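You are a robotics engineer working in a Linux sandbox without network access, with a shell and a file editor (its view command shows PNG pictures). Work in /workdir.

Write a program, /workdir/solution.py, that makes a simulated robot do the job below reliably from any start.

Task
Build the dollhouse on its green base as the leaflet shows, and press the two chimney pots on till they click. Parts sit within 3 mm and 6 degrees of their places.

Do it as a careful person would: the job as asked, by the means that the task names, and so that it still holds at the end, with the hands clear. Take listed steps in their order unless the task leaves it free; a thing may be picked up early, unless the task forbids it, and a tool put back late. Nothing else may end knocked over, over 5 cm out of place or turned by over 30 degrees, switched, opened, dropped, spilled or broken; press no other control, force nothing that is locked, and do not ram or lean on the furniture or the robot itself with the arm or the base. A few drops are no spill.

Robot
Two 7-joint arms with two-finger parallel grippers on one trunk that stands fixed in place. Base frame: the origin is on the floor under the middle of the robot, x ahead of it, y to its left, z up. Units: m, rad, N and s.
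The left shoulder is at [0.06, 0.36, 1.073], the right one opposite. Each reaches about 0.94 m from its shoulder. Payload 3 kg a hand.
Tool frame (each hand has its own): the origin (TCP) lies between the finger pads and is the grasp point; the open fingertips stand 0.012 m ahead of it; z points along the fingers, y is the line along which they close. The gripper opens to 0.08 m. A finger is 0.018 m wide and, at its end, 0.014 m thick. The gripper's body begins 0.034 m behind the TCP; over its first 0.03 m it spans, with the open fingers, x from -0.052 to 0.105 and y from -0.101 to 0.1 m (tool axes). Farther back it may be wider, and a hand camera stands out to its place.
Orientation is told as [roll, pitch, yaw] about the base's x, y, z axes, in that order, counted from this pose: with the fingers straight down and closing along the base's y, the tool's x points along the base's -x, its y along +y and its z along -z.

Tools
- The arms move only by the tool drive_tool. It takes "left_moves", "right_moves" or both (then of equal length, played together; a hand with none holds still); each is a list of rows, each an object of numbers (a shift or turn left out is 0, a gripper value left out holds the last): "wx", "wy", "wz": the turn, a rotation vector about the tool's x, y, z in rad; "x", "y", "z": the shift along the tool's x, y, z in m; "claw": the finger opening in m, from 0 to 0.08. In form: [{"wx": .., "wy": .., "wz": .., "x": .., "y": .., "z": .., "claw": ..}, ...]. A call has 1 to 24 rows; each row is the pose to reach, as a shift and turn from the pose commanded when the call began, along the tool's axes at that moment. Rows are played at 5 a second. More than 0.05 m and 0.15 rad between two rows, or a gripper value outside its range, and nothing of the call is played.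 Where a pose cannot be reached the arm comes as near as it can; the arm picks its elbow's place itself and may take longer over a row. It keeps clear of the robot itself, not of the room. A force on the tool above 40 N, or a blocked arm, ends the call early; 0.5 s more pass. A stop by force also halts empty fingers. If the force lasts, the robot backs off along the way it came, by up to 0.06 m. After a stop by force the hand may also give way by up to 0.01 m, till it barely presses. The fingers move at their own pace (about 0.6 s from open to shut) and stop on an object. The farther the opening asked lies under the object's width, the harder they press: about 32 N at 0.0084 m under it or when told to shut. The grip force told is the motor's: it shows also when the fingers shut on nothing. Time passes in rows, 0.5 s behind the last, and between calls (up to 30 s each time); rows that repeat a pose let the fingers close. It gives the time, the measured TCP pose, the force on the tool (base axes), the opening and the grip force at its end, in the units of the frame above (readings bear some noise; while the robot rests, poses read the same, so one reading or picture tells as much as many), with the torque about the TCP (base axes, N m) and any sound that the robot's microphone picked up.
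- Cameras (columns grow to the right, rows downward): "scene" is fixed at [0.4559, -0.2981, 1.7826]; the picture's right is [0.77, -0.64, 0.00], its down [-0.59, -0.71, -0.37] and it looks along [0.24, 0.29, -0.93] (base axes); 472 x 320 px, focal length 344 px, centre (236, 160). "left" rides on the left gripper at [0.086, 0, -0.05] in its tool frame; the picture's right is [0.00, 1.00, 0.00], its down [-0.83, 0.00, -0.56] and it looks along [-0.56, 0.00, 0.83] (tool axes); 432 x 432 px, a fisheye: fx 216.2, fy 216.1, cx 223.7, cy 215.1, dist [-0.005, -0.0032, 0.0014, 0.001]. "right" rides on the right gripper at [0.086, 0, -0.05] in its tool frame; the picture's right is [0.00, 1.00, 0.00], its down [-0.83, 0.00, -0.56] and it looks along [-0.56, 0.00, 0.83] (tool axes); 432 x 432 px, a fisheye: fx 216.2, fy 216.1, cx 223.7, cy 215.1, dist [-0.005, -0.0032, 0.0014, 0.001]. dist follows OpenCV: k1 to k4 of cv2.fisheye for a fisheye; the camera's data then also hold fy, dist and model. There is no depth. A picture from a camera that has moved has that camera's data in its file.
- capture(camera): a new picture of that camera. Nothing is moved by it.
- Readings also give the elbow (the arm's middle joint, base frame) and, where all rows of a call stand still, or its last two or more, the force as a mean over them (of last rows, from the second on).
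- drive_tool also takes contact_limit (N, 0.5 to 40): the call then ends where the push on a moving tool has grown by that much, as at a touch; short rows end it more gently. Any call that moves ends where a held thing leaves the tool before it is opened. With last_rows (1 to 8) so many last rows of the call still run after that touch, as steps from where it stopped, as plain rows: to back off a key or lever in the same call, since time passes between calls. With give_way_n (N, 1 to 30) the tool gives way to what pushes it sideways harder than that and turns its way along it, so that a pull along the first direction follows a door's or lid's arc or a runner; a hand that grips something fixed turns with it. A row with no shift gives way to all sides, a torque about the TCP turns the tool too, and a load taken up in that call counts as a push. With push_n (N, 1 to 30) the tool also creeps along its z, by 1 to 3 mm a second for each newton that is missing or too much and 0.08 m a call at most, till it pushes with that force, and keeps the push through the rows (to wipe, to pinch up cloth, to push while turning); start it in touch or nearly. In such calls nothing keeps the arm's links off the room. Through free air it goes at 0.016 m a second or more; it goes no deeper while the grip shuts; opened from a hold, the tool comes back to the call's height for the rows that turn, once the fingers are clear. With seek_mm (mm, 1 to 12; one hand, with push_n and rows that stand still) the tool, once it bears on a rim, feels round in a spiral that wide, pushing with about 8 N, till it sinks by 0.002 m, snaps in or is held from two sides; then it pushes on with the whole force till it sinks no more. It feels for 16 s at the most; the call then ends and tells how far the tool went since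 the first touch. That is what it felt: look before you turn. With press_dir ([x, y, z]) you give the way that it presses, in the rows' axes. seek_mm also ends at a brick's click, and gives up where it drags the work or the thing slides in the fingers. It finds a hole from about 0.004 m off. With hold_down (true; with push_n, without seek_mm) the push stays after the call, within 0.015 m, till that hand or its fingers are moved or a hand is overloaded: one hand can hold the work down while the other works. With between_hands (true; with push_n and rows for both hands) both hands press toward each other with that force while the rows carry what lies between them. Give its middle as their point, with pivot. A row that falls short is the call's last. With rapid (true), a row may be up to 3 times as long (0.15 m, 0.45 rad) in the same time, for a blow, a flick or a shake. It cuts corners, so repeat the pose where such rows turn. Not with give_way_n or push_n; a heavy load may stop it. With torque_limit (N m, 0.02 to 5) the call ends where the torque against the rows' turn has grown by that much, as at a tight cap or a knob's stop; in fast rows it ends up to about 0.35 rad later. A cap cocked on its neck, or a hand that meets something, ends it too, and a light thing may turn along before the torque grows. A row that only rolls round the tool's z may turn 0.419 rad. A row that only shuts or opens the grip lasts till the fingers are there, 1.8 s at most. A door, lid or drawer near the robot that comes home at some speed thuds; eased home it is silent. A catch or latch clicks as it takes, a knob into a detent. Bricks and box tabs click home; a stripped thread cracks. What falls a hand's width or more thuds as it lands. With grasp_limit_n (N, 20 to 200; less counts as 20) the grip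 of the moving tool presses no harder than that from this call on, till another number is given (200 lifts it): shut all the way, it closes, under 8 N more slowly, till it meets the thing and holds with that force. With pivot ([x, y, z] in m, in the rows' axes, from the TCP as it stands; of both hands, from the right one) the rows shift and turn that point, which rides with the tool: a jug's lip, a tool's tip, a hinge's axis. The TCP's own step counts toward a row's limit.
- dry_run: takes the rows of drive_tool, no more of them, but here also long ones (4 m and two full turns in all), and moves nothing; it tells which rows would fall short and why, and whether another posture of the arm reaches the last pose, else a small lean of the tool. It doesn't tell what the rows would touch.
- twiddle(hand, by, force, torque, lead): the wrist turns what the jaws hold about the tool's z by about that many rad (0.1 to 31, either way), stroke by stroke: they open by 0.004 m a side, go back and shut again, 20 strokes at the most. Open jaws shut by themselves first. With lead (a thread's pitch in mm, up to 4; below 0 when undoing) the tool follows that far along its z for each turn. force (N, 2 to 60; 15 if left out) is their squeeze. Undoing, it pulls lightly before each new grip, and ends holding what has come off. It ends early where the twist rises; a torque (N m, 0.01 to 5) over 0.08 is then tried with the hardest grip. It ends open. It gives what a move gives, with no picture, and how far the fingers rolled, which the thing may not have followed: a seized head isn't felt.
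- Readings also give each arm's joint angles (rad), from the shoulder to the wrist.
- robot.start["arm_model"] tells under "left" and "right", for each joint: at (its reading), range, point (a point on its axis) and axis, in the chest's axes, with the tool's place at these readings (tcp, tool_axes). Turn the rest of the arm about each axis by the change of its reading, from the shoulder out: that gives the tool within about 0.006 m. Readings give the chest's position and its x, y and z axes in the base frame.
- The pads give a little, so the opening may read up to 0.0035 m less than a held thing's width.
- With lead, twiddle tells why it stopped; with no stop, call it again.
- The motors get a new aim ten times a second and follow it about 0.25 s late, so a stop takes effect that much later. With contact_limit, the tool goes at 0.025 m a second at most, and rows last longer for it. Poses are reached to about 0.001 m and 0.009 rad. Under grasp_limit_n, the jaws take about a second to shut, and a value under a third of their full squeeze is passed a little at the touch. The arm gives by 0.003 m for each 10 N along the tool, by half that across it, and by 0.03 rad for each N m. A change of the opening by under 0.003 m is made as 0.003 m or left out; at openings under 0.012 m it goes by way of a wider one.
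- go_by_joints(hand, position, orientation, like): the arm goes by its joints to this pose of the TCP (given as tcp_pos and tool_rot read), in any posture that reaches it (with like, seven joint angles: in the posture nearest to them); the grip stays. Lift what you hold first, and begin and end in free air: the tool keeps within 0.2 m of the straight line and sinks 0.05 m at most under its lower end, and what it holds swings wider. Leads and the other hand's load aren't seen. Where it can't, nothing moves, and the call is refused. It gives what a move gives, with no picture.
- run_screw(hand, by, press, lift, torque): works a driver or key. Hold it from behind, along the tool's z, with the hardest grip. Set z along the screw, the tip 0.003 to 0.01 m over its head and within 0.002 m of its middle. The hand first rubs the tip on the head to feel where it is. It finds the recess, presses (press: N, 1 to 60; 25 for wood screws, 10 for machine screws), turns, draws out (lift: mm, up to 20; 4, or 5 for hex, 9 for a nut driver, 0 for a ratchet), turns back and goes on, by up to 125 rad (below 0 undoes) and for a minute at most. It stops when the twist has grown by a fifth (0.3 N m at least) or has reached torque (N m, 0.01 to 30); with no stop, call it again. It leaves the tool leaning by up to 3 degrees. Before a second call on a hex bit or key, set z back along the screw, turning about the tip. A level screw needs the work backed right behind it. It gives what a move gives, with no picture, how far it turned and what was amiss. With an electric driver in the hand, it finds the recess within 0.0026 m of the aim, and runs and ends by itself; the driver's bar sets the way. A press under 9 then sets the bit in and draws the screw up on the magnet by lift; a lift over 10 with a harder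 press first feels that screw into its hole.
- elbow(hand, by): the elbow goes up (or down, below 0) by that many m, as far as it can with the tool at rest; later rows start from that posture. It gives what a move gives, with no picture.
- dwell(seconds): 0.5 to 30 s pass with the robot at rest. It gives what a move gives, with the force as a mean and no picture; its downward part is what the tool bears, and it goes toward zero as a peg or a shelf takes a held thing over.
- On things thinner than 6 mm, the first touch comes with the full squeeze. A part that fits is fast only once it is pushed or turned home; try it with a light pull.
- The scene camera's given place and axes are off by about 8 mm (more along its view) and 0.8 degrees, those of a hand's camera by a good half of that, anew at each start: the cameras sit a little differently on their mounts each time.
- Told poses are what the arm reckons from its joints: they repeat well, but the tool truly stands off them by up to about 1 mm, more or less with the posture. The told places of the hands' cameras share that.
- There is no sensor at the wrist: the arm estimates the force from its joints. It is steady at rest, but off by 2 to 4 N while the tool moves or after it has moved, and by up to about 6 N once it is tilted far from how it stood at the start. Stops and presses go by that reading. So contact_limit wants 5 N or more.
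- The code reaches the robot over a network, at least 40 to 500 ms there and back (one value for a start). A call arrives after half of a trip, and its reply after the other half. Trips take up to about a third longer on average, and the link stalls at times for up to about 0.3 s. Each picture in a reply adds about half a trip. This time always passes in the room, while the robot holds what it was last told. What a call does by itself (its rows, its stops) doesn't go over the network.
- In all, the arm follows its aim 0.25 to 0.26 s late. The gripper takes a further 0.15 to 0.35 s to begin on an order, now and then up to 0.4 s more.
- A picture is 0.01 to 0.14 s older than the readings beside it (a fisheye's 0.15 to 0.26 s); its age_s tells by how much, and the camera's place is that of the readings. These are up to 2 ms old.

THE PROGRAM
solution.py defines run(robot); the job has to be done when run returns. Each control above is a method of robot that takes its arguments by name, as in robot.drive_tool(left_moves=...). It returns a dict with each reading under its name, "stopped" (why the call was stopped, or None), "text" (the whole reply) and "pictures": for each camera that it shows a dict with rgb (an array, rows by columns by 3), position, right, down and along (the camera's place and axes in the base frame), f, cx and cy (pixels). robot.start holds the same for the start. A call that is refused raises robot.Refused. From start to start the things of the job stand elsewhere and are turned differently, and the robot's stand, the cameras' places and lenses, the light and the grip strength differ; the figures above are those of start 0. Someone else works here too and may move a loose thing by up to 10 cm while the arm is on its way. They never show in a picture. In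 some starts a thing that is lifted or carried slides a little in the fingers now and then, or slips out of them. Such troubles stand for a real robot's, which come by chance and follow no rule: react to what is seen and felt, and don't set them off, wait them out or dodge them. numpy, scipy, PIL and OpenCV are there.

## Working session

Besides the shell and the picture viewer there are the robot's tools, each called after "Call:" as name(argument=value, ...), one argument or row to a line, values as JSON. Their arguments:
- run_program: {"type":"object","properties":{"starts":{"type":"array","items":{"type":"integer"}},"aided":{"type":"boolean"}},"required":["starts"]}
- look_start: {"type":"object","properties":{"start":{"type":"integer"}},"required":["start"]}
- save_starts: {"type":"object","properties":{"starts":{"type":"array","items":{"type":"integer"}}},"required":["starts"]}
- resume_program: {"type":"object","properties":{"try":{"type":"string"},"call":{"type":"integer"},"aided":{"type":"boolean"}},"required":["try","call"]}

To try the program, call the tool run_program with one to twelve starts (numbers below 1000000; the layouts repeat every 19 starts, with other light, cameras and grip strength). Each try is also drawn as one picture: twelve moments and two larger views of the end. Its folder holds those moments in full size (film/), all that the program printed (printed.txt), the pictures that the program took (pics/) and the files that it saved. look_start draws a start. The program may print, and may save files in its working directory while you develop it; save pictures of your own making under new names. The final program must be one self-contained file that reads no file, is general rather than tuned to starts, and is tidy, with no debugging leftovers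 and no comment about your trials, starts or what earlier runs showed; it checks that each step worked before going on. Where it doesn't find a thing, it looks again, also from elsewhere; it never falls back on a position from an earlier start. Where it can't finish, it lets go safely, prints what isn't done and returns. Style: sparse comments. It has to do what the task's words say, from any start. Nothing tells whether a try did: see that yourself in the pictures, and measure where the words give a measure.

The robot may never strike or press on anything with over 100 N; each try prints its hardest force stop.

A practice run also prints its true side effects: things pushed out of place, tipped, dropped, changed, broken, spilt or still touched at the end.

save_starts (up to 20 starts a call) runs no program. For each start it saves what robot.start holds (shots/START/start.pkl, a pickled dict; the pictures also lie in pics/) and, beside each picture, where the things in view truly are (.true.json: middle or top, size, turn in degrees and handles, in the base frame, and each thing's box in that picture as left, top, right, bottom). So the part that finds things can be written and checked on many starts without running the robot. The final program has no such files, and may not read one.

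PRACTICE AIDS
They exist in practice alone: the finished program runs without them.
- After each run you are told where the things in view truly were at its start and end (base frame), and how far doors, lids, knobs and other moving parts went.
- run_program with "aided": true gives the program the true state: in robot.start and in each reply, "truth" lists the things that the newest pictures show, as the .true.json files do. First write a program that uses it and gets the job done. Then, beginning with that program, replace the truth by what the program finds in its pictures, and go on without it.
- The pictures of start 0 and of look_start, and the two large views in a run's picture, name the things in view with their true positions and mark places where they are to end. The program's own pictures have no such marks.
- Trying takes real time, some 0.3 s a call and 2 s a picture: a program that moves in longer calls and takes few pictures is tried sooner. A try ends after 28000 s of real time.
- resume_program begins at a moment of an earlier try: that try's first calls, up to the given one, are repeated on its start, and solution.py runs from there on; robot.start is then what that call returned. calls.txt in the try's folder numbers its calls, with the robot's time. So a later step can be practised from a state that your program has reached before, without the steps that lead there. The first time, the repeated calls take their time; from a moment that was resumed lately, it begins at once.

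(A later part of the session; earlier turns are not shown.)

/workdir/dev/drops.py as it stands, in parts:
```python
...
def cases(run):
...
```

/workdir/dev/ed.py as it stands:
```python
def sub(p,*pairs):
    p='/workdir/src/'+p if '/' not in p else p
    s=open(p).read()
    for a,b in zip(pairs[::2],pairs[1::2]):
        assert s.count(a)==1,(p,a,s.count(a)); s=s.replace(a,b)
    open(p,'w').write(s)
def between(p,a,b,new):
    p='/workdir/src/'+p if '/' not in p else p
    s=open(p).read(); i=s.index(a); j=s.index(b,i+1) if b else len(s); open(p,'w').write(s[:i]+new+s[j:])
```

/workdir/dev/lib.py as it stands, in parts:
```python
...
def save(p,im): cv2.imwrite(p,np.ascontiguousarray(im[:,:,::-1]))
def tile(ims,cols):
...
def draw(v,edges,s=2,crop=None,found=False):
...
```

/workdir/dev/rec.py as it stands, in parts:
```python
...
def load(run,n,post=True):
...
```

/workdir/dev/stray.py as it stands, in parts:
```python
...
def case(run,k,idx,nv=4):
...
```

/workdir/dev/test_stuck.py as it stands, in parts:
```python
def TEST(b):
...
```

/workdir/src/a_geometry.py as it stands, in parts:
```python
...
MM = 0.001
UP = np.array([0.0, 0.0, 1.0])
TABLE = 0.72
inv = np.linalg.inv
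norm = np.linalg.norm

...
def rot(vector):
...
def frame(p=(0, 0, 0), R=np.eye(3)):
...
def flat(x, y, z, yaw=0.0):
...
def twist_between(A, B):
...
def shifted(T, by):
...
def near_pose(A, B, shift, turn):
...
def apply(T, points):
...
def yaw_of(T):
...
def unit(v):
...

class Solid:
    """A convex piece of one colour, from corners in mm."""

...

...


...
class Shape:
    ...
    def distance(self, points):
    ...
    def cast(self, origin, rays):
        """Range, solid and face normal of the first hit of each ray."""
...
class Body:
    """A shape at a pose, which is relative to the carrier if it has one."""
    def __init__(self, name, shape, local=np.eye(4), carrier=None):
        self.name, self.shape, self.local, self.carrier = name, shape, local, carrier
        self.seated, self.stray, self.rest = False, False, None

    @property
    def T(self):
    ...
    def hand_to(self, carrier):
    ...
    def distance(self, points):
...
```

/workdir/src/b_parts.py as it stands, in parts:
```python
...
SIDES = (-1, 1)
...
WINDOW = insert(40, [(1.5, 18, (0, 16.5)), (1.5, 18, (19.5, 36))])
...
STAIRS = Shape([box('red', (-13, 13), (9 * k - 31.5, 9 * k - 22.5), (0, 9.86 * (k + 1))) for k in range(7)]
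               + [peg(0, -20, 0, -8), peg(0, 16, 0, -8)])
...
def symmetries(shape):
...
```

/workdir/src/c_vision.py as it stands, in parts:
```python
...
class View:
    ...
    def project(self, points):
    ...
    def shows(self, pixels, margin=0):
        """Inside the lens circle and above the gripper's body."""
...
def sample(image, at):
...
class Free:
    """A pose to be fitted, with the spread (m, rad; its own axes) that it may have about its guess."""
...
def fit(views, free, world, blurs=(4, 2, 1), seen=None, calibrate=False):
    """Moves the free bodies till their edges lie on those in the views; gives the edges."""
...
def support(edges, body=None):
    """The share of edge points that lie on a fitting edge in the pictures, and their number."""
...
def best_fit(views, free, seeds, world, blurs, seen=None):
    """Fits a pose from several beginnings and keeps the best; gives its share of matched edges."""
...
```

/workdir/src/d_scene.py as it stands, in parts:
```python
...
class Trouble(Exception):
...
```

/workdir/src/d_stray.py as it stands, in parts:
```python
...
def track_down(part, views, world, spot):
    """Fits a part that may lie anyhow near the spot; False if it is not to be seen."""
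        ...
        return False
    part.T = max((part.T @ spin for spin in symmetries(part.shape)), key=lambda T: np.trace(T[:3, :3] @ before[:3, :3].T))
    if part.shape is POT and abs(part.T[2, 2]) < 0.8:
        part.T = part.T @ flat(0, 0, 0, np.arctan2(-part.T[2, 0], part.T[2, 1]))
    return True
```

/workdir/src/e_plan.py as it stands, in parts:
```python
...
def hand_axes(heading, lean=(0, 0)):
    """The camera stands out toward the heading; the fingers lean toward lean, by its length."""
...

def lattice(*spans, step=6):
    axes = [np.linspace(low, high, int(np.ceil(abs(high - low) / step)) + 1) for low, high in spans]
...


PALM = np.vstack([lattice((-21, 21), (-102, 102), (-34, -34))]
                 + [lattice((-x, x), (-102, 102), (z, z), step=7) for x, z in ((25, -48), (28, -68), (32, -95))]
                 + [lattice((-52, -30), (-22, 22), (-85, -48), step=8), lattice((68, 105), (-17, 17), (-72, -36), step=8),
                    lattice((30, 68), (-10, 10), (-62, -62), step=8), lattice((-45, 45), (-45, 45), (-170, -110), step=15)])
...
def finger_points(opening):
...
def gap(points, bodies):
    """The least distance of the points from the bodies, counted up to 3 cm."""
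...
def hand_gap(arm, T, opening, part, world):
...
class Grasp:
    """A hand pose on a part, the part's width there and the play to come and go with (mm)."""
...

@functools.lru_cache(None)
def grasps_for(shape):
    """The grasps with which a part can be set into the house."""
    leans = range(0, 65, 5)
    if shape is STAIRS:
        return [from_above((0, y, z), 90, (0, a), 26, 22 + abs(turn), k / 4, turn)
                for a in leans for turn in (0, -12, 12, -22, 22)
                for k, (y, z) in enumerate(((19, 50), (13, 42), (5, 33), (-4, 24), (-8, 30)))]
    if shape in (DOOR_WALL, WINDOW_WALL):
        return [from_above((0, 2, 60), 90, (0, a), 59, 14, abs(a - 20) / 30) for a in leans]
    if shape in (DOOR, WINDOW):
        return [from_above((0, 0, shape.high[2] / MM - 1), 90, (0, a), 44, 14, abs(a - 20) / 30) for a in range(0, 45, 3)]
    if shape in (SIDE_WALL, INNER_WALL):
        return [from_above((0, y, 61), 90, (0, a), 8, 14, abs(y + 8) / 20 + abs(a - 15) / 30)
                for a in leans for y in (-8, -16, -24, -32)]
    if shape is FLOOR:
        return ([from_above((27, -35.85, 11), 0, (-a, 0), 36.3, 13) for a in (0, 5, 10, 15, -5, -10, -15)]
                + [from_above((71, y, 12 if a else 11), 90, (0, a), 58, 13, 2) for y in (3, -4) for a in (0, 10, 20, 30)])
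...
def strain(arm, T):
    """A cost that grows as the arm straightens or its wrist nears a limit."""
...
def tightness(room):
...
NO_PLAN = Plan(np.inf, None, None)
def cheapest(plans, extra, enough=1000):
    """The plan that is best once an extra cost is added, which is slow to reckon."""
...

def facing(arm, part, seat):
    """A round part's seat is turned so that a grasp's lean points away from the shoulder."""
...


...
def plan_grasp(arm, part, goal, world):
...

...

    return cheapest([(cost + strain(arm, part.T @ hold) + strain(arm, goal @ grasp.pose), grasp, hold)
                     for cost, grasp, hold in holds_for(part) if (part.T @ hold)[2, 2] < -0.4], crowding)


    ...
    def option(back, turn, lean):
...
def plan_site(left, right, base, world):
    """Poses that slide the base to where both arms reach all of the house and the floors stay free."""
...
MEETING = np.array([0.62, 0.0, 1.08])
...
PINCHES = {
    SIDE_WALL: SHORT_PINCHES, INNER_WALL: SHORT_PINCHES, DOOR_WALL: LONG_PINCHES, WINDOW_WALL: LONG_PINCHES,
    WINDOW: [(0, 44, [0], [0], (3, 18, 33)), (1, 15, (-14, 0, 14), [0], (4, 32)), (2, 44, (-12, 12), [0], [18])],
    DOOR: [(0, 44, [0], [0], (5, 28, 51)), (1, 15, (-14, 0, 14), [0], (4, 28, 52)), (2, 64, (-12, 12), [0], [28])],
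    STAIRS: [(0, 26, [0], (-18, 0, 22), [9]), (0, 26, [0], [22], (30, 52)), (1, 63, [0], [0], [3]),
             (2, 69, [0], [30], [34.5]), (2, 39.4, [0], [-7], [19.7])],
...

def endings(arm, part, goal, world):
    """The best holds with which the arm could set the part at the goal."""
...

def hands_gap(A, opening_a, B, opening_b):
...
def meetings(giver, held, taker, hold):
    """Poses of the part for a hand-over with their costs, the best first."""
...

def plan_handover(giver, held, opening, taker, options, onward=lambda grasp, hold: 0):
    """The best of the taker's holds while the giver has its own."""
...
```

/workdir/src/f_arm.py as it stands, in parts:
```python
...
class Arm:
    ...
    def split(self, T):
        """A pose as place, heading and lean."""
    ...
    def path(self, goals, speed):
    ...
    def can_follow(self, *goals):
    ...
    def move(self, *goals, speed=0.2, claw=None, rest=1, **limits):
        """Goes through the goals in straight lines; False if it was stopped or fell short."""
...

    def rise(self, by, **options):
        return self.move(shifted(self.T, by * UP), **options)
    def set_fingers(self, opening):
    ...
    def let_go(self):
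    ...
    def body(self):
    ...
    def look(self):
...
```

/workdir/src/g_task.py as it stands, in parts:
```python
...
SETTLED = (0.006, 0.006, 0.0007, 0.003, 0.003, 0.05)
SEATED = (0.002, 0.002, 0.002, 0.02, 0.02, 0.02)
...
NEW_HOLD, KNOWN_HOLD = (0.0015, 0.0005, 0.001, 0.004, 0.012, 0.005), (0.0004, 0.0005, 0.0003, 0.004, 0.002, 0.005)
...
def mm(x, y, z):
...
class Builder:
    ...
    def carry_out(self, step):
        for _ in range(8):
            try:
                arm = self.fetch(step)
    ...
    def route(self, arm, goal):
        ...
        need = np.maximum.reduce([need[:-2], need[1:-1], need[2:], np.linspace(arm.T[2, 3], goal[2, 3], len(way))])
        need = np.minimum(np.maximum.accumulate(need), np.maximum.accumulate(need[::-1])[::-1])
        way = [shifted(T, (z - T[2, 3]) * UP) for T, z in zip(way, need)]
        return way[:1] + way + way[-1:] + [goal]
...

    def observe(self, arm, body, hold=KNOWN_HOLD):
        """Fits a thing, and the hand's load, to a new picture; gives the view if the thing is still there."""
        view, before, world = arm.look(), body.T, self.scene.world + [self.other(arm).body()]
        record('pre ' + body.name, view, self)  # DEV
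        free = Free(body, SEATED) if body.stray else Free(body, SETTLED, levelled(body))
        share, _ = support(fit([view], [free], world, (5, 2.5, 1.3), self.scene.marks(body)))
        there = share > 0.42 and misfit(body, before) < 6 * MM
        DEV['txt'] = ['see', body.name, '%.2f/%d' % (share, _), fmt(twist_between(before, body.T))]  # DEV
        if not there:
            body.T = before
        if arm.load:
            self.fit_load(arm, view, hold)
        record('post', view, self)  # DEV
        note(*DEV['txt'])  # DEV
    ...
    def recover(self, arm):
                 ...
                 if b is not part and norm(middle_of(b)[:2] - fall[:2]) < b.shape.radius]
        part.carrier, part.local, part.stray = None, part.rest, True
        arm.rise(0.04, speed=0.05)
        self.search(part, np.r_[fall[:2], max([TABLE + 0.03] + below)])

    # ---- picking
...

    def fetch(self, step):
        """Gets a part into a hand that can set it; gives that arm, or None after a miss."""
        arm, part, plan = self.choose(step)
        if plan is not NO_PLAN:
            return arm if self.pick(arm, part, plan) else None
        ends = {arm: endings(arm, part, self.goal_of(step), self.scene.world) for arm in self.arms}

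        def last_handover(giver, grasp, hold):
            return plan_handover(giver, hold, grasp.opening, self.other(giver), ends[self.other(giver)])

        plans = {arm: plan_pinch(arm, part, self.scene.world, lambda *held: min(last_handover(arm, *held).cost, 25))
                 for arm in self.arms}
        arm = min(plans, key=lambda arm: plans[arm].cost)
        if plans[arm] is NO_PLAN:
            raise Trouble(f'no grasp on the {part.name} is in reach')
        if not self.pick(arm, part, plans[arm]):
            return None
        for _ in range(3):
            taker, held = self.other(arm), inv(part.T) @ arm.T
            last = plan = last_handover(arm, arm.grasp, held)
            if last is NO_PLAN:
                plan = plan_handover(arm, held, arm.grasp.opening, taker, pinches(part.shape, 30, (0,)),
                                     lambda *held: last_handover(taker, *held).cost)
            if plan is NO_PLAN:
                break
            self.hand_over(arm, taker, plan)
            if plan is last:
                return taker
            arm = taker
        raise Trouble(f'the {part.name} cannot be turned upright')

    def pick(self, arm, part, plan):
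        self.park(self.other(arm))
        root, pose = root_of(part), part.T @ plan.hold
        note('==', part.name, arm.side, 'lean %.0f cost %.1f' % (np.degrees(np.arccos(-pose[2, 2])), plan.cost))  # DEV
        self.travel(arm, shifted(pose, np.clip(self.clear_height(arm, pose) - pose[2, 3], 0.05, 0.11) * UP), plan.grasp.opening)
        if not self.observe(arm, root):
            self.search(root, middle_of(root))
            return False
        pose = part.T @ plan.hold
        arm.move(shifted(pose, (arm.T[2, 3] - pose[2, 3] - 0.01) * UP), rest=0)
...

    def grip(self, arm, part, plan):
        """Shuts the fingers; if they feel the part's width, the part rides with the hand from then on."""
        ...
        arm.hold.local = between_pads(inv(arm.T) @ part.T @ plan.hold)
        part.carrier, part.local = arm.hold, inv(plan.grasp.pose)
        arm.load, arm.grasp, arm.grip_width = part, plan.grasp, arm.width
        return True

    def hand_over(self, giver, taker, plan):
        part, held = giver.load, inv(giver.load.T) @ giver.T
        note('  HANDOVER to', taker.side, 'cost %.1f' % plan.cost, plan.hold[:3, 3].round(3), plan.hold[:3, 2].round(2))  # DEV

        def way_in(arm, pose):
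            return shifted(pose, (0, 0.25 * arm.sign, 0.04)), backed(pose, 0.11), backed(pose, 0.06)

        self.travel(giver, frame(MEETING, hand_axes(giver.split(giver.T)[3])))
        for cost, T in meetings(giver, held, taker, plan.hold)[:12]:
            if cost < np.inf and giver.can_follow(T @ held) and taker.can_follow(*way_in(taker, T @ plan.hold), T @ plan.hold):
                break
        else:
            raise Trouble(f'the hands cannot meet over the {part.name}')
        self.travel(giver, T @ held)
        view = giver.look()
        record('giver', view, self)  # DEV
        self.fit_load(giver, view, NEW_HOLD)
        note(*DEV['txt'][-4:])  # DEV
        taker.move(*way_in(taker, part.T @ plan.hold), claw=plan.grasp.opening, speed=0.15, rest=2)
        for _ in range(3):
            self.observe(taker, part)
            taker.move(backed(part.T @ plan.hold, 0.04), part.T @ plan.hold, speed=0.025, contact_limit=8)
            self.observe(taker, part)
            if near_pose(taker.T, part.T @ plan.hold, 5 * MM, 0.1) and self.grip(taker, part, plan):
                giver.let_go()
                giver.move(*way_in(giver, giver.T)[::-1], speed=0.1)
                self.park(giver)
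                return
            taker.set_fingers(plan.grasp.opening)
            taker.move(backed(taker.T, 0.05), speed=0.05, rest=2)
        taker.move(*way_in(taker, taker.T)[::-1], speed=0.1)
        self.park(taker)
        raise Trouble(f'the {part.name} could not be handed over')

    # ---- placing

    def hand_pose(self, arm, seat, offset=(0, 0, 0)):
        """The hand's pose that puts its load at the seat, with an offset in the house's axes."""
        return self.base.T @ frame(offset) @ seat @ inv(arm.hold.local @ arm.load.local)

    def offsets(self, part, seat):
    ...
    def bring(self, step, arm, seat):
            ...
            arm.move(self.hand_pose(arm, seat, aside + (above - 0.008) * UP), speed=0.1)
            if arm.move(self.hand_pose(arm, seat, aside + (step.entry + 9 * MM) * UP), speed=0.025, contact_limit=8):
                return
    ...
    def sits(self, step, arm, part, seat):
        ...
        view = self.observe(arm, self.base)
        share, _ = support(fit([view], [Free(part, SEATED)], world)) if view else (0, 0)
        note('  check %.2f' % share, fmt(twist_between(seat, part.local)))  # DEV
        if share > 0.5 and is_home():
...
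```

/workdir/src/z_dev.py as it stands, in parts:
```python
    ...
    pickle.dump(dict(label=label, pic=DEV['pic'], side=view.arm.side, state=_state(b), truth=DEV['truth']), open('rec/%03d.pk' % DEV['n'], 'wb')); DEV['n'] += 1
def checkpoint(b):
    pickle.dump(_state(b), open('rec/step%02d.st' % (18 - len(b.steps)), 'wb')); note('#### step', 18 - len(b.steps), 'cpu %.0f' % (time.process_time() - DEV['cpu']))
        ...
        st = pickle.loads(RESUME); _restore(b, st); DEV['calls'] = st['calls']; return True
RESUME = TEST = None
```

```bash
cd /workdir; rm -rf dev/bak2; cp -r src dev/bak2; cat > /tmp/e.py <<'EOF'
import sys; sys.path.insert(0,'dev')
from ed import *
sub('a_geometry.py','''        self.seated, self.stray, self.rest = False, False, None
''','''        self.seated, self.stray, self.rest = False, False, None
        self.failed_holds, self.grooves = [], np.full(4, 0.22)
''')
sub('d_stray.py','''    part.T = max((part.T @ spin for spin in symmetries(part.shape)), key=lambda T: np.trace(T[:3, :3] @ before[:3, :3].T))
''','''    alike = turns if part.shape is WINDOW else symmetries(part.shape)
    part.T = max((part.T @ turn for turn in alike), key=lambda T: np.trace(T[:3, :3] @ before[:3, :3].T))
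''','''        part.T = part.T @ flat(0, 0, 0, np.arctan2(-part.T[2, 0], part.T[2, 1]))
    return True
''','''        part.T = part.T @ flat(0, 0, 0, np.arctan2(-part.T[2, 0], part.T[2, 1]))
    return True


def find_top(view, window, world):
    """Only a window's top has no groove. Notes the shading of the sides in view and turns the model to suit."""
    eye, middle = view.T[:3, 3], frame(WINDOW.middle)
    poses = [window.T @ middle @ frame(R=rot((0, k * np.pi / 2, 0))) @ inv(middle) for k in range(4)]
    for k, T in enumerate(poses):
        points = apply(T, lattice((-13, 13), (-6.4, 6.4), (40, 40), step=0.81))
        pixels = view.project(points)
        clear = view.shows(pixels) & (view.cast(unit(points - eye), world)[0] > norm(points - eye, axis=1) - MM)
        lines = pixels.reshape(-1, 17, 2)[clear.reshape(-1, 17).all(1)]
        if len(lines) > 10 and T[:3, 2] @ unit(eye - points[0]) > 0.45 and norm(lines[0, 0] - lines[0, -1]) > 13:
            shade = np.log(sample(view.rgb, lines).sum(2).mean(0) + 1)
            window.grooves[k] = (filled(shade) - shade).max()
            DEV['txt'] += ['groove %d %.2f' % (k, window.grooves[k])]  # DEV
    k = np.argmin(window.grooves + [0, 0.02, 0.01, 0.02])
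    if k:
        window.T, window.grooves, window.failed_holds = poses[k], np.roll(window.grooves, -k), []
        DEV['txt'] += ['TURNED %d' % k]  # DEV
''')
sub('a_geometry.py','''class Solid:''','''def filled(profile):
    """A profile with its valleys filled up."""
    return np.minimum(np.maximum.accumulate(profile), np.maximum.accumulate(profile[::-1])[::-1])


def lattice(*spans, step=6):
    """Points that fill a box given in mm."""
    axes = [np.linspace(low, high, int(np.ceil(abs(high - low) / step)) + 1) for low, high in spans]
    return np.array(list(itertools.product(*axes))) * MM


class Solid:''')
between('e_plan.py','def lattice','PALM =','')
sub('e_plan.py','''def facing(arm, part, seat):''','''def repeat_cost(part, hold):
    """A cost for holds that are like those which have failed."""
    cosines = [(hold * failed)[:3, :2].sum(0) for failed in part.failed_holds if norm((hold - failed)[:3, 3]) < 0.015]
    return sum(20 * (max(x, 0) ** 4 + y ** 4) for x, y in cosines)


def facing(arm, part, seat):''',
'''    return cheapest([(cost + strain(arm, part.T @ hold) + strain(arm, goal @ grasp.pose), grasp, hold)
''','''    return cheapest([(cost + repeat_cost(part, hold) + strain(arm, part.T @ hold) + strain(arm, goal @ grasp.pose), grasp, hold)
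''')
between('e_plan.py','''@functools.lru_cache(None)
def pinches''','def endings','''@functools.lru_cache(None)
def pinches(shape, step, depths, slack=0):
    """Grasps from all sides, more or less deep. With slack the fingers come askew and turn the part as they shut."""
    grasps, part = [], [Body('', shape)]
    skews = [slack * unit(np.array([x, 0, z])) for x in (-1, 0, 1) for z in (-1, 0, 1) if bool(x or z) == bool(slack)]
    for axis, width, *places in PINCHES[shape]:
        for point, side, angle, back in itertools.product(itertools.product(*places), SIDES, range(0, 360, step), depths):
            y = side * np.eye(3)[axis]
            z = rot(np.radians(angle) * y) @ np.roll(y, 1)
            pose = frame((point - back * z) * MM, np.column_stack([np.cross(y, z), y, z]))
            grasp = Grasp(pose, width, 16 + 35 * slack, back / 3 + 40 * norm(pose[:3, 3] - shape.middle))
            if gap(apply(pose, finger_points(grasp.width + 2 * MM)), part) > 0.8 * MM and gap(apply(pose, PALM), part) > 4 * MM:
                grasps += [(grasp.cost, grasp, pose @ frame(R=rot(skew))) for skew in skews]
    return grasps


''')
between('e_plan.py','def plan_handover',None,'''def plan_handover(part, giver, held, opening, taker, options, onward=lambda grasp: 0):
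    """The best of the taker's holds while the giver has its own."""
    def meeting(grasp, hold):
        room = hands_gap(held, opening, hold, grasp.opening) if held[:3, 2] @ hold[:3, 2] < 0.5 else 0
        if room < 1.5 * MM:
            return np.inf
        return max(0.008 - room, 0) / MM + max(meetings(giver, held, taker, hold)[0][0] - 3, 0) + onward(grasp)

    return cheapest([(cost + repeat_cost(part, hold), grasp, hold) for cost, grasp, hold in options], meeting, 4)


def plan_pinch(arm, part, world, slack, onward):
    """The best way for the arm to take up a part as it lies."""
    def crowding(grasp, hold):
        room = np.inf
        for up in (0, 0.012, 0.03):
            room = min(room, hand_gap(arm, shifted(part.T @ hold, up * UP), grasp.opening, None, world))
            if room < -0.5 * MM:
                return np.inf
        return tightness(room + 2 * MM) + onward(grasp)

    return cheapest([(cost + 30 * slack + repeat_cost(part, hold) + strain(arm, T) + 6 * (1 + T[2, 2]), grasp, hold)
                     for cost, grasp, hold in pinches(part.shape, 15, (0, 5, 9), slack)
                     for T in [part.T @ hold] if T[2, 2] < -0.45], crowding, 25)


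''')
sub('f_arm.py','''    def rise(self, by, **options):''','''    def creep(self, *goals):
        """Goes slowly till it touches something; a touch counts once it is felt a second time."""
        return any(self.move(*way, speed=0.025, contact_limit=8) for way in (goals, goals[-1:]))

    def rise(self, by, **options):''')
sub('g_task.py','''        need = np.minimum(np.maximum.accumulate(need), np.maximum.accumulate(need[::-1])[::-1])
        way = [shifted(T, (z - T[2, 3]) * UP) for T, z in zip(way, need)]''','''        way = [shifted(T, (z - T[2, 3]) * UP) for T, z in zip(way, filled(need))]''',
'''    def observe(self, arm, body, hold=KNOWN_HOLD):''','''    def observe(self, arm, body, hold=KNOWN_HOLD, least=0.42):''',
'''        there = share > 0.42 and''','''        there = share > least and''',
'''            body.T = before
        if arm.load:''','''            body.T = before
        elif body.stray and body.shape is WINDOW:
            find_top(view, body, world)
        if arm.load:''',
'''        part.carrier, part.local, part.stray = None, part.rest, True
        arm.rise(0.04, speed=0.05)
        self.search(part, np.r_[fall[:2], max([TABLE + 0.03] + below)])
''','''        part.carrier, part.local, part.stray, part.grooves[:] = None, part.rest, True, 0.22
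        arm.rise(0.04, speed=0.05)
        checkpoint(self, part, np.r_[fall[:2], max([TABLE + 0.03] + below)])  # DEV
        self.search(part, np.r_[fall[:2], max([TABLE + 0.03] + below)])
''','''            if arm.move(self.hand_pose(arm, seat, aside + (step.entry + 9 * MM) * UP), speed=0.025, contact_limit=8):''',
'''            if arm.creep(self.hand_pose(arm, seat, aside + (step.entry + 9 * MM) * UP)):''',
'''        for _ in range(8):
            try:''','''        for _ in range(12):
            try:''')
between('g_task.py','    def fetch','    def grip','''    def fetch(self, step):
        """Gets a part into a hand that can set it; gives that arm, or None after a miss."""
        arm, part, plan = self.choose(step)
        if plan.cost < 40 or (plan is not NO_PLAN and not part.stray):
            return arm if self.pick(arm, part, plan) else None
        ends = {a: endings(a, part, self.goal_of(step), self.scene.world) for a in self.arms}

        @functools.lru_cache(None)
        def onward(giver, grasp):
            return plan_handover(part, giver, grasp.pose, grasp.opening, self.other(giver), ends[self.other(giver)]).cost

        best = (plan.cost - 20, arm, plan)
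        for slack in (0, 0.3, 0.55):
            for a in self.arms if best[0] > 35 + 30 * slack else ():
                pinch = plan_pinch(a, part, self.scene.world, slack, lambda grasp: min(onward(a, grasp), 25))
                best = min(best, (pinch.cost, a, pinch), key=lambda option: option[0])
        _, arm, pinch = best
        if pinch is NO_PLAN:
            raise Trouble(f'no grasp on the {part.name} is in reach')
        if not self.pick(arm, part, pinch):
            return None
        return arm if pinch is plan else self.turn_upright(arm, ends, onward)

    def turn_upright(self, arm, ends, onward):
        """Passes the load from hand to hand till one has it as it is to be set; gives that arm."""
        part = arm.load
        for _ in range(10):
            taker = self.other(arm)
            hands = part, arm, inv(part.T) @ arm.T, arm.grasp.opening, taker
            plan = last = plan_handover(*hands, ends[taker])
            if last.cost > 40:
                plan = min(last, plan_handover(*hands, pinches(part.shape, 30, (0, 5)), lambda grasp: onward(taker, grasp)),
                           key=lambda p: p.cost)
            if plan is NO_PLAN:
                break
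            if self.hand_over(arm, taker, plan):
                if plan is last:
                    return taker
                arm = taker
        raise Trouble(f'the {part.name} cannot be turned upright')

    def pick(self, arm, part, plan):
        self.park(self.other(arm))
        root, pose = root_of(part), part.T @ plan.hold
        note('==', part.name, arm.side, 'lean %.0f cost %.1f' % (np.degrees(np.arccos(-pose[2, 2])), plan.cost), *(['w%.0f' % (plan.grasp.width / MM), 'skew', twist_between(plan.grasp.pose, plan.hold)[3:].round(1)] * part.stray))  # DEV
        self.travel(arm, shifted(pose, np.clip(self.clear_height(arm, pose) - pose[2, 3], 0.05, 0.11) * UP), plan.grasp.opening)
        if not self.observe(arm, root, least=0.3 if part.stray else 0.42):
            self.search(root, middle_of(root))
            part.failed_holds += [plan.hold] * part.stray
            return False
        if not near_pose(pose, part.T @ plan.hold, 0.02, 0.5):
            return False
        pose = part.T @ plan.hold
        arm.move(shifted(pose, (arm.T[2, 3] - pose[2, 3] - 0.01) * UP), rest=0)
        arm.creep(pose)
        there = self.observe(arm, root, least=0.25) or part.stray
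        if not near_pose(pose, part.T @ plan.hold, 0.02, 0.5):
            arm.rise(0.06, speed=0.05)
            return False
        if there and near_pose(arm.T, pose, 4 * MM, 0.05) and self.grip(arm, part, plan):
            part.rest = part.T
            if arm.rise(0.025, speed=0.03, rest=0):
                return True
            arm.creep(pose)
            arm.let_go()
            part.hand_to(None)
            part.stray = True
        note('  MISS', bool(there), fmt(twist_between(pose, arm.T)))  # DEV
        part.failed_holds += [plan.hold] * part.stray
        arm.set_fingers(plan.grasp.opening)
        arm.rise(0.06, speed=0.05)
        lost = part if there or part.stray else root
        self.search(lost, middle_of(lost))
        return False

''')
sub('g_task.py','''        part.carrier, part.local = arm.hold, inv(plan.grasp.pose)
''','''        part.carrier, part.local, part.failed_holds = arm.hold, inv(plan.grasp.pose), []
''')
between('g_task.py','    def hand_over','    # ---- placing','''    def hand_over(self, giver, taker, plan):
        """The taker gets the giver's load; False if the giver still has it."""
        part, held = giver.load, inv(giver.load.T) @ giver.T
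        note('  HANDOVER to', taker.side, 'cost %.1f' % plan.cost, plan.hold[:3, 3].round(3), plan.hold[:3, 2].round(2))  # DEV

        def way_in(arm, pose):
            return shifted(pose, (0, 0.25 * arm.sign, 0.04)), backed(pose, 0.11), backed(pose, 0.06)

        def seen_as_planned(arm):
            before = part.T
            self.observe(arm, part, NEW_HOLD, 0.3)
            return near_pose(before, part.T, 0.04, 0.8)

        self.travel(giver, frame(MEETING, hand_axes(giver.split(giver.T)[3])))
        for cost, T in meetings(giver, held, taker, plan.hold)[:10]:
            if cost < np.inf and giver.can_follow(T @ held) and giver.move(T @ held, rest=2):
                if not seen_as_planned(giver):
                    return False
                if taker.can_follow(*way_in(taker, part.T @ plan.hold), part.T @ plan.hold):
                    break
        else:
            part.failed_holds.append(plan.hold)
            return False
        near = taker.move(*way_in(taker, part.T @ plan.hold), claw=plan.grasp.opening, speed=0.15, rest=2)
        taken = False
        if near and seen_as_planned(taker):
            taker.creep(backed(part.T @ plan.hold, 0.04), part.T @ plan.hold)
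            if seen_as_planned(taker):
                taken = near_pose(taker.T, part.T @ plan.hold, 5 * MM, 0.12) and self.grip(taker, part, plan)
                part.failed_holds += [plan.hold] * (not taken)
        if taken:
            giver.let_go()
        else:
            taker.set_fingers(plan.grasp.opening)
        leaver = giver if taken else taker
        leaver.move(*way_in(leaver, leaver.T)[::-1], speed=0.1)
        self.park(leaver)
        return taken

''')
sub('g_task.py','''        share, _ = support(fit([view], [Free(part, SEATED)], world)) if view else (0, 0)
''','''        seeds = [self.base.T @ frame(up * UP) @ seat for up in (0, 4 * MM)]
        share = best_fit([view], Free(part, SEATED), seeds, world, (4, 2, 1)) if view else 0
''')
sub('g_task.py','''        view, before, world = arm.look(), body.T, self.scene.world + [self.other(arm).body()]
        record('pre ' + body.name, view, self)  # DEV
        free = Free(body, SEATED) if body.stray else Free(body, SETTLED, levelled(body))
''','''        view, world = arm.look(), self.scene.world + [self.other(arm).body()]
        record('pre ' + body.name, view, self)  # DEV
        DEV['txt'] = []  # DEV
        if arm.load:
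            self.fit_load(arm, view, hold)
        before, free = body.T, Free(body, SEATED) if body.stray else Free(body, SETTLED, levelled(body))
''','''        DEV['txt'] = ['see', body.name, '%.2f/%d' % (share, _), fmt(twist_between(before, body.T))]  # DEV
''','''        DEV['txt'] = ['see', body.name, '%.2f/%d' % (share, _), fmt(twist_between(before, body.T))] + DEV['txt']  # DEV
''','''            find_top(view, body, world)
        if arm.load:
            self.fit_load(arm, view, hold)
''','''            find_top(view, body, world)
''')
between('z_dev.py','def checkpoint','RESUME = TEST','''def checkpoint(b, part=None, spot=None):
    st = _state(b); name = 'step%02d' % (18 - len(b.steps))
    if part: st['lost'] = ((b.scene.loose + b.scene.riders).index(part), spot); name = 'drop%03d' % DEV['calls']
    else: note('#### step', 18 - len(b.steps), 'cpu %.0f' % (time.process_time() - DEV['cpu']))
    pickle.dump(st, open('rec/%s.st' % name, 'wb'))
def resume(b):
    os.makedirs('rec', exist_ok=True)
    if RESUME and b.left.robot.start.get('t', 0) > 1:
        st = pickle.loads(RESUME); _restore(b, st); DEV['calls'] = st['calls']
        b.right.easy_joints = [0.276, -0.171, 0.098, 2.344, 0.021, 0.969, 0.36]; b.left.easy_joints = [0.162, 0.031, 0.094, 2.269, -0.005, 0.841, 0.258]
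        if 'lost' in st: part = (b.scene.loose + b.scene.riders)[st['lost'][0]]; part.rest = part.T; b.search(part, st['lost'][1])
        return True
''')
EOF
python /tmp/e.py; python build.py; grep -n "def observe" -A22 src/g_task.py
```

```text
1801 lines
182:    def observe(self, arm, body, hold=KNOWN_HOLD, least=0.42):
183-        """Fits a thing, and the hand's load, to a new picture; gives the view if the thing is still there."""
184-        view, world = arm.look(), self.scene.world + [self.other(arm).body()]
185-        record('pre ' + body.name, view, self)  # DEV
186-        DEV['txt'] = []  # DEV
187-        if arm.load:
188-            self.fit_load(arm, view, hold)
189-        before, free = body.T, Free(body, SEATED) if body.stray else Free(body, SETTLED, levelled(body))
190-        share, _ = support(fit([view], [free], world, (5, 2.5, 1.3), self.scene.marks(body)))
191-        there = share > least and misfit(body, before) < 6 * MM
192-        DEV['txt'] = ['see', body.name, '%.2f/%d' % (share, _), fmt(twist_between(before, body.T))] + DEV['txt']  # DEV
193-        if not there:
194-            body.T = before
195-        elif body.stray and body.shape is WINDOW:
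196-            find_top(view, body, world)
197-        record('post', view, self)  # DEV
198-        note(*DEV['txt'])  # DEV
199-        return view if there else None
200-
201-    def fit_load(self, arm, view, spread):
202-        """Follows the load in the fingers, also where it has slid down or swung."""
203-        hold, world = arm.hold, self.scene.world
204-        known = arm.T @ between_pads(hold.local)
```

```bash
cd /workdir; cat > dev/inject.py <<'EOF'
class Proxy:
    def __init__(s, b, prob):
        s.real, s.b, s.prob, s.due, s.clock = b.robot, b, prob, {}, {}
        s.rng = np.random.default_rng(int(abs(b.robot.start['pictures']['left']['f']) * 1e4) % 100000 + SEED) if b.robot.start.get('pictures', {}).get('left') else np.random.default_rng(SEED)
    def __getattr__(s, k): return getattr(s.real, k)
    def drive_tool(s, **kw):
        arm = s.b.left if 'left_moves' in kw else s.b.right; key = arm.side + '_moves'; rows = kw[key]; part = arm.load
        if part is not None and part not in s.due:
            s.due[part] = s.rng.uniform(1.0, 4.8) if s.rng.random() < s.prob.get(part.name, s.prob['*']) else np.inf
        if part is not None and s.due[part] < np.inf:
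            k = int(s.due[part] / 0.2)
            if k < len(rows) and not kw.get('contact_limit'):
                s.due[part] = np.inf; k = max(k, 0)
                rows = rows[:k] + [dict(r, claw=min(arm.width + 0.006, 0.08)) for r in (rows[k:k + 2] + rows[-1:])[:2]]
                s.real.drive_tool(**{key: rows}); DEV['calls'] += 1
                reply = dict(s.real.drive_tool(**{key: [{'claw': 0.0}] * 3})); reply['stopped'] = 'INJECTED: the held thing left the tool'
                return reply
            s.due[part] -= 0.2 * len(rows) + 0.6
        return s.real.drive_tool(**kw)
def TEST(b):
    b.robot = b.left.robot = b.right.robot = Proxy(b, PROB)
    try:
        b.build(); print('done')
    except (Trouble, Dropped, b.robot.Refused) as trouble:
        note('END', repr(trouble)); b.give_up(); print('Stopped:', trouble, len(b.steps))
SEED, PROB = 0, {'*': 0.3, 'staircase': 0.4, 'roof': 0.4}
EOF
cat > dev/plan_t.py <<'EOF'
from stray import *
class Stop(Exception): pass
def dry(b,step,part):
    t=time.time(); out=[]; d=lambda p:'%.1f w%.0f %s'%(p.cost,p.grasp.width*1e3,(p.hold[:3,3]*1e3).round())
    def take(arm,plan):
        arm.T=part.T@plan.grasp.pose; arm.load=part; arm.grasp=plan.grasp
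    def pick(arm,p,plan):
        out.append('%s %s skew %.1f'%(arm.side,d(plan),norm(twist_between(plan.grasp.pose,plan.hold)[3:]))); take(arm,plan); return True
    def ho(g,tk,plan):
        out.append(d(plan)); g.load=None; tk.T=part.T@plan.hold; tk.load=part; tk.grasp=plan.grasp; return True
    b.pick,b.hand_over=pick,ho
    try: b.fetch(step)
    except Trouble as e: out.append('FAIL '+str(e))
    for a in b.arms: a.load=None
    return ' > '.join(out)+' %.0fs'%(time.time()-t)
def prepare(b,part):
    k=next(k for k,s in enumerate(b.steps) if part in s.parts); S=b.scene
    if k: b.base.T=plan_site(b.left,b.right,b.base,[x for x in S.world if x is not part])[-1]
    for s in b.steps[:k]:
        p=[x for x in s.parts if not x.seated and x is not part][0]; p.carrier,p.local,p.seated=b.base,s.seat,True
        if p not in S.world: S.world.append(p)
    b.steps=b.steps[k:]; return b.steps[0]
if __name__=='__main__':
    for a in sys.argv[1:]:
        run,_,which=a.partition(':')
        if which.startswith('v'):
            _,_,idx=which.partition(','); b,arm,views,part=case(run,int(which[1:].split(',')[0]),int(idx)); W=[x for x in b.scene.world if x is not part]
            ok=track_down(part,views,W,middle_of(part)[:2]); part.stray=True
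            print(run[-3:],part.name,ok,part.T[2,:3].round(2),dry(b,b.steps[0],part),flush=True); continue
        for j,(k,idx,name,h) in enumerate(cases(run)):
            if which and str(j) not in which: continue
            b,arm,views,part=case(run,k,idx); W=[x for x in b.scene.world if x is not part]
            ok=track_down(part,views,W,middle_of(part)[:2]); b.scene.world=W+[part]; part.stray=True
            print(run[-3:],j,name,ok,part.T[2,:3].round(2),dry(b,prepare(b,part),part),flush=True)
EOF
cd dev; (python plan_t.py 024_start503:v19,9 020_start302:0 024_start504:v124,8 > /tmp/p1.txt 2>&1 &); cat > /tmp/w.py <<'EOF'
import sys; sys.path.insert(0,'/workdir/dev')
from rec import *
out=[]
for run in ['024_start5%02d'%k for k in (1,2,4,5,6,7,8,10,11)]:
    for f in sorted(glob.glob('/workdir/runs/%s/rec/*.pk'%run)):
        lab=pickle.load(open(f,'rb'))['label']; n=int(f[-6:-3])
        if lab not in('pre long rack','pre window','giver') or n<55: continue
        b,arm,v=load(run,n)
        for w in b.scene.windows:
            if w.seated or (lab!='pre long rack' and not w.stray): continue
            lib.DEV['txt']=[]; find_top(v,w,b.scene.world+[b.other(arm).body()]); t=lib.DEV['txt']
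            if w.stray: print(run[-3:],n,t)
            else: out+=[x[7:] for x in t]
print(out)
EOF
python /tmp/w.py; sleep 45; cat /tmp/p1.txt
```

```text
501 79 []
501 80 ['groove 2 0.00', 'TURNED 2']
501 81 ['groove 2 0.14', 'TURNED 2']
501 82 ['groove 0 1.04', 'TURNED 2']
501 83 ['groove 0 0.88', 'TURNED 2']
502 73 []
502 74 ['groove 3 0.53']
502 75 ['groove 3 1.12']
502 76 []
502 77 ['groove 2 0.03', 'TURNED 2']
502 78 ['groove 2 0.04', 'TURNED 2']
502 79 ['groove 0 1.20', 'TURNED 2']
502 80 ['groove 0 1.07', 'TURNED 2']
['0 0.13', '0 0.11', '0 0.17', '0 0.06', '0 0.09', '0 0.12', '0 0.25', '2', '0 0.31', '2', '0 0.26', '2', '0 0.27', '2', '0 0.17', '0 0.13', '0 0.16', '0 0.19', '0 0.09', '0 0.16', '0 0.09', '0 0.26', '2', '0 0.09', '0 0.12', '0 0.15', '0 0.04', '0 0.08', '0 0.14', '0 0.09', '0 0.12', '0 0.20', '0 0.16', '0 0.12', '0 0.15', '0 0.11', '0 0.14', '0 0.12', '0 0.12', '0 0.11', '0 0.15', '0 0.10', '0 0.07', '0 0.19', '0 0.09', '0 0.11', '0 0.16', '0 0.12', '0 0.22', '0 0.21', '0 0.30', '2', '0 0.16', '0 0.14', '0 0.17', '0 0.17', '0 0.14', '0 0.15', '0 0.20', '0 0.06', '0 0.24', '2', '0 0.15', '0 0.11', '0 0.19', '0 0.10', '0 0.16', '0 0.13', '0 0.03', '0 0.05', '0 0.02', '0 0.14', '0 0.14', '0 0.00', '0 0.11', '0 0.06', '0 0.09']
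503 staircase True [ 0.76 -0.65 -0.  ] right 27.6 w63 [9. 0. 1.] skew 0.3 > 12.4 w26 [ 0. -8. 30.] 5s
302 0 staircase True [0.93 0.   0.37] right 29.0 w63 [4. 0. 6.] skew 0.0 > FAIL the staircase cannot be turned upright 6s
504 chimney pot True [-0.   -0.04  1.  ] right 0.7 w16 [ 0.  0. 19.] skew 0.5 1s
```

```bash
cd /workdir; cat > /tmp/e.py <<'EOF'
import sys; sys.path.insert(0,'dev')
from ed import *
sub('d_stray.py','(filled(shade) - shade).max()','(filled(shade) - shade).mean()','[0, 0.02, 0.01, 0.02]','[0, 0.002, 0.001, 0.002]')
sub('a_geometry.py','np.full(4, 0.22)','np.full(4, FAINT_GROOVE)','TABLE = 0.72\n','TABLE = 0.72\nFAINT_GROOVE = 0.12\n')
sub('g_task.py','True, 0.22','True, FAINT_GROOVE')
EOF
python /tmp/e.py; cd dev; python /tmp/w.py | tr -d "'" | sed 's/0 0\././g'; cat > /tmp/x.py <<'EOF'
import sys; sys.path.insert(0,'/workdir/dev')
from plan_t import *
run='020_start302'; k,idx,name,h=cases(run)[0]
b,arm,views,part=case(run,k,idx); W=[x for x in b.scene.world if x is not part]
ok=track_down(part,views,W,middle_of(part)[:2]); b.scene.world=W+[part]; part.stray=True; step=prepare(b,part)
print(b.base.T[:3,3],yaw_of(b.base.T), middle_of(part))
for a in b.arms:
    e=endings(a,part,b.goal_of(step),b.scene.world); print(a.side,[(round(c,1),(h[:3,3]*1e3).round().tolist()[1:],round(h[1,2],2)) for c,g,h in e][:12],len(e))
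p=plan_pinch(b.right,part,b.scene.world,0,lambda g:0); print(p.cost,p.hold.round(2))
e=endings(b.left,part,b.goal_of(step),b.scene.world)
print([(round(hands_gap(p.hold,p.grasp.opening,h,g.opening)*1e3),round(meetings(b.right,p.hold,b.left,h)[0][0],1)) for c,g,h in e])
print([(round(hands_gap(p.hold,p.grasp.opening,g.pose,g.opening)*1e3),(g.pose[:3,3]*1e3).round().tolist()[1:],round(g.pose[1,2],2)) for g in grasps_for(STAIRS)[::25]])
EOF
python /tmp/x.py
```

```text
501 79 []
501 80 [groove 2 0.00, TURNED 2]
501 81 [groove 2 0.02, TURNED 2]
501 82 [groove .32, TURNED 2]
501 83 [groove .47, TURNED 2]
502 73 []
502 74 [groove 3 0.28]
502 75 [groove 3 0.57]
502 76 []
502 77 [groove 2 0.00, TURNED 2]
502 78 [groove 2 0.02, TURNED 2]
502 79 [groove .44, TURNED 2]
502 80 [groove .65, TURNED 2]
[.03, .02, .03, .01, .01, .02, .05, .05, .04, .03, .04, .03, .03, .03, .01, .02, .02, .06, .01, .02, .03, .00, .01, .07, .01, .02, .03, .02, .02, .02, .02, .03, .03, .01, .02, .02, .02, .01, .03, .01, .02, .02, .01, .05, .04, .05, .04, .04, .03, .03, .02, .02, .03, .03, .05, .03, .03, .07, .02, .03, .02, .01, .01, .00, .03, .04, .00, .02, .01, .04]Traceback (most recent call last):
  File "/tmp/x.py", line 3, in <module>
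    run='020_start302'; k,idx,name,h=cases(run)[0]
                                     ~~~~~~~~~~^^^
TypeError: 'generator' object is not subscriptable
```

```bash
cd /workdir/dev; sed -i 's/cases(run)\[0\]/next(cases(run))/' /tmp/x.py; python /tmp/x.py
```

```text
[ 0.81 -0.03  0.72] -1.5078424198447156 [ 0.84 -0.38  0.76]
left [(np.float64(3.7), [-8.0, 30.0], np.float64(0.64)), (np.float64(3.8), [-8.0, 30.0], np.float64(0.71)), (np.float64(4.1), [-4.0, 24.0], np.float64(0.71)), (np.float64(4.1), [-8.0, 30.0], np.float64(0.77)), (np.float64(4.2), [-8.0, 30.0], np.float64(0.57)), (np.float64(4.3), [-4.0, 24.0], np.float64(0.64)), (np.float64(4.3), [-4.0, 24.0], np.float64(0.77)), (np.float64(4.7), [-8.0, 30.0], np.float64(0.82)), (np.float64(4.7), [5.0, 33.0], np.float64(0.77)), (np.float64(4.7), [5.0, 33.0], np.float64(0.71)), (np.float64(4.8), [-4.0, 24.0], np.float64(0.82)), (np.float64(5.0), [5.0, 33.0], np.float64(0.82))] 30
right [(np.float64(0.6), [19.0, 50.0], np.float64(0.34)), (np.float64(0.7), [13.0, 42.0], np.float64(0.34)), (np.float64(0.8), [19.0, 50.0], np.float64(0.42)), (np.float64(1.0), [5.0, 33.0], np.float64(0.26)), (np.float64(1.0), [5.0, 33.0], np.float64(0.34)), (np.float64(1.0), [13.0, 42.0], np.float64(0.42)), (np.float64(1.0), [-4.0, 24.0], np.float64(0.26)), (np.float64(1.1), [19.0, 50.0], np.float64(0.5)), (np.float64(1.2), [-4.0, 24.0], np.float64(0.34)), (np.float64(1.3), [5.0, 33.0], np.float64(0.42)), (np.float64(1.3), [-8.0, 30.0], np.float64(0.26)), (np.float64(1.3), [13.0, 42.0], np.float64(0.5))] 30
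4.041839562440346 [[ 0.5   0.   -0.87  0.  ]
 [ 0.   -1.    0.    0.  ]
 [-0.87  0.   -0.5   0.01]
 [ 0.    0.    0.    1.  ]]
[(-13, np.float64(1.4)), (-13, np.float64(1.3)), (-13, np.float64(1.3)), (-13, np.float64(1.4)), (-13, np.float64(1.7)), (-13, np.float64(1.4)), (-13, np.float64(1.6)), (-13, np.float64(1.5)), (-13, np.float64(1.4)), (-13, np.float64(1.3)), (-13, np.float64(1.5)), (-13, np.float64(1.5)), (-13, np.float64(1.7)), (-13, np.float64(1.4)), (-13, np.float64(1.3)), (-12, np.float64(2.0)), (-13, np.float64(1.9)), (-13, np.float64(1.5)), (-13, np.float64(1.3)), (-13, np.float64(1.3)), (-13, np.float64(1.9)), (-13, np.float64(1.1)), (-14, np.float64(1.5)), (-13, np.float64(1.8)), (-14, np.float64(1.3)), (-13, np.float64(1.8)), (-13, np.float64(1.4)), (-13, np.float64(1.7)), (-14, np.float64(1.4)), (-13, np.float64(1.4))]
[(-12, [19.0, 50.0], np.float64(0.0)), (-13, [19.0, 50.0], np.float64(0.09)), (-13, [19.0, 50.0], np.float64(0.17)), (-12, [19.0, 50.0], np.float64(0.26)), (-13, [19.0, 50.0], np.float64(0.34)), (-14, [19.0, 50.0], np.float64(0.42)), (-13, [19.0, 50.0], np.float64(0.5)), (-13, [19.0, 50.0], np.float64(0.57)), (-13, [19.0, 50.0], np.float64(0.64)), (-14, [19.0, 50.0], np.float64(0.71)), (-13, [19.0, 50.0], np.float64(0.77)), (-14, [19.0, 50.0], np.float64(0.82)), (-13, [19.0, 50.0], np.float64(0.87))]
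```

```bash
cd /workdir; cat > /tmp/e.py <<'EOF'
import sys; sys.path.insert(0,'dev')
from ed import *
sub('e_plan.py','''            if gap(apply(pose, finger_points(grasp.width + 2 * MM)), part) > 0.8 * MM and gap(apply(pose, PALM), part) > 4 * MM:
''','''            if (shape.distance(apply(pose, pads)).reshape(2, -1).min(1).max() < 0.2 * MM
                    and gap(apply(pose, finger_points(grasp.width + 2 * MM)), part) > 0.8 * MM
                    and gap(apply(pose, PALM), part) > 4 * MM):
''','''    for axis, width, *places in PINCHES[shape]:
''','''    for axis, width, *places in PINCHES[shape]:
        pads = np.array(list(itertools.product((0.5 - width / 2, width / 2 - 0.5), (-4, 0, 4), (-6, 0, 6))))[:, [1, 0, 2]] * MM
''','pinches(part.shape, 15, (0, 5, 9), slack)','pinches(part.shape, 15, (0, 5, 9, 13, 17), slack)')
sub('g_task.py','pinches(part.shape, 30, (0, 5))','pinches(part.shape, 30, (0, 7))')
EOF
python /tmp/e.py; cd dev; (python plan_t.py 024_start503:v19,9 020_start300 020_start301 020_start302 > /tmp/p1.txt 2>&1 &); python plan_t.py 020_start303 020_start304 020_start305; sleep 20; cat /tmp/p1.txt
```

```text
303 0 staircase True [-0.  0.  1.] right 1.1 w26 [ 0. 19. 50.] skew 0.0 0s
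303 1 floor True [ 0. -0.  1.] right 0.0 w36 [ 27. -36.  11.] skew 0.0 0s
303 2 door False [0. 0. 1.] left 5.4 w44 [ 0.  0. 59.] skew 0.0 0s
303 3 side wall True [-0. -0.  1.] left 1.7 w8 [ 0. 24. 61.] skew 3.1 0s
303 4 door wall True [-0.    0.21  0.98] left 3.9 w59 [ 0.  2. 60.] skew 0.0 0s
304 0 staircase True [-0.    0.01  1.  ] right 1.5 w26 [ 0. 19. 50.] skew 0.0 0s
304 1 chimney pot True [0.02 0.04 1.  ] right 4.1 w16 [ 0.  0. 19.] skew 0.3 0s
304 2 floor True [0. 0. 1.] right 1.9 w36 [ 27. -36.  11.] skew 0.0 0s
304 3 door False [0.01 0.   1.  ] left 5.5 w44 [ 0.  0. 59.] skew 0.0 0s
304 4 side wall True [-0.    0.01  1.  ] left 0.7 w8 [ 0.  8. 61.] skew 3.1 0s
304 5 door wall True [-0.  0.  1.] left 2.3 w59 [ 0.  2. 60.] skew 0.0 0s
305 0 staircase True [-0.98 -0.01 -0.21] right 26.3 w39 [ 0. -7. 20.] skew 0.0 > 12.5 w63 [ 4.  0. -3.] > 3.2 w26 [ 0. 19. 50.] 14s
305 1 chimney pot True [0.   0.01 1.  ] right 0.7 w16 [ 0.  0. 19.] skew 0.0 0s
305 2 door False [0. 0. 1.] left 3.2 w44 [ 0.  0. 59.] skew 0.0 0s
305 3 side wall True [-0.01  0.    1.  ] left 0.3 w8 [ 0.  8. 61.] skew 3.1 0s
305 4 door wall True [-0.    0.86  0.51] left 26.3 w59 [ 0.  0. 46.] skew 0.0 > 1.8 w8 [-20.   0.   8.] > 0.5 w59 [ 0.  2. 60.] 6s
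503 staircase True [ 0.76 -0.65 -0.  ] right 26.1 w63 [13.  0. -0.] skew 0.3 > 10.5 w26 [ 0. -8. 30.] 8s
300 0 staircase True [-0.01  0.01  1.  ] right 0.5 w26 [ 0. 19. 50.] skew 0.0 0s
300 1 chimney pot True [0.   0.04 1.  ] right 2.5 w16 [ 0.  0. 19.] skew 0.0 1s
300 2 door True [-0.01  1.   -0.01] left 19.4 w44 [0. 9. 3.] skew 0.0 > 9.6 w44 [ 0.  0. 59.] 6s
300 3 side wall True [-0.    0.01  1.  ] left 0.3 w8 [ 0. -8. 61.] skew 0.0 0s
300 4 door wall True [-0.  0.  1.] left 0.4 w59 [ 0.  2. 60.] skew 0.0 0s
301 0 staircase True [-0.01  0.01  1.  ] right 1.8 w26 [ 0. 19. 50.] skew 0.0 0s
301 1 chimney pot True [-0.05  0.03  1.  ] right 3.9 w16 [ 0.  0. 19.] skew 0.3 1s
301 2 door False [-0. -0.  1.] left 7.3 w44 [ 0.  0. 59.] skew 0.0 0s
301 3 side wall True [-0. -0.  1.] left 2.3 w8 [ 0. 32. 61.] skew 3.1 0s
301 4 door wall True [-0.  0.  1.] left 7.2 w59 [ 0.  2. 60.] skew 0.0 0s
302 0 staircase True [0.93 0.   0.37] right 29.0 w63 [4. 0. 6.] skew 0.0 > FAIL the staircase cannot be turned upright 8s
302 1 chimney pot True [0.   1.   0.08] right 12.7 w16 [0. 9. 2.] skew 0.0 > 8.0 w16 [ 0.  0. 26.] 37s
302 2 door True [-0.01 -0.01  1.  ] left 4.6 w44 [ 0.  0. 59.] skew 3.1 0s
```

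```bash
cd /workdir/dev; cat /tmp/p1.txt | tail -3; cat > /tmp/w.py <<'EOF'
import sys; sys.path.insert(0,'/workdir/dev')
from stray import *
ims=[]
for run,j in (('020_start301',2),('020_start303',2),('020_start304',3),('020_start305',2),('020_start302',0)):
    k,idx,name,h=list(cases(run))[j]; b,arm,views,part=case(run,k,idx); ims.append(draw(views[2],[],1,(0,0,432,350)))
save('/workdir/v/a.png',tile(ims,3))
EOF
python /tmp/w.py
```

```text
302 2 door True [-0.01 -0.01  1.  ] left 4.6 w44 [ 0.  0. 59.] skew 3.1 0s
302 3 side wall True [-0.    0.11  0.99] left 0.7 w8 [ 0.  8. 61.] skew 3.1 0s
302 4 door wall True [-0.  0.  1.] left 1.7 w59 [ 0.  2. 60.] skew 0.0 0s
```

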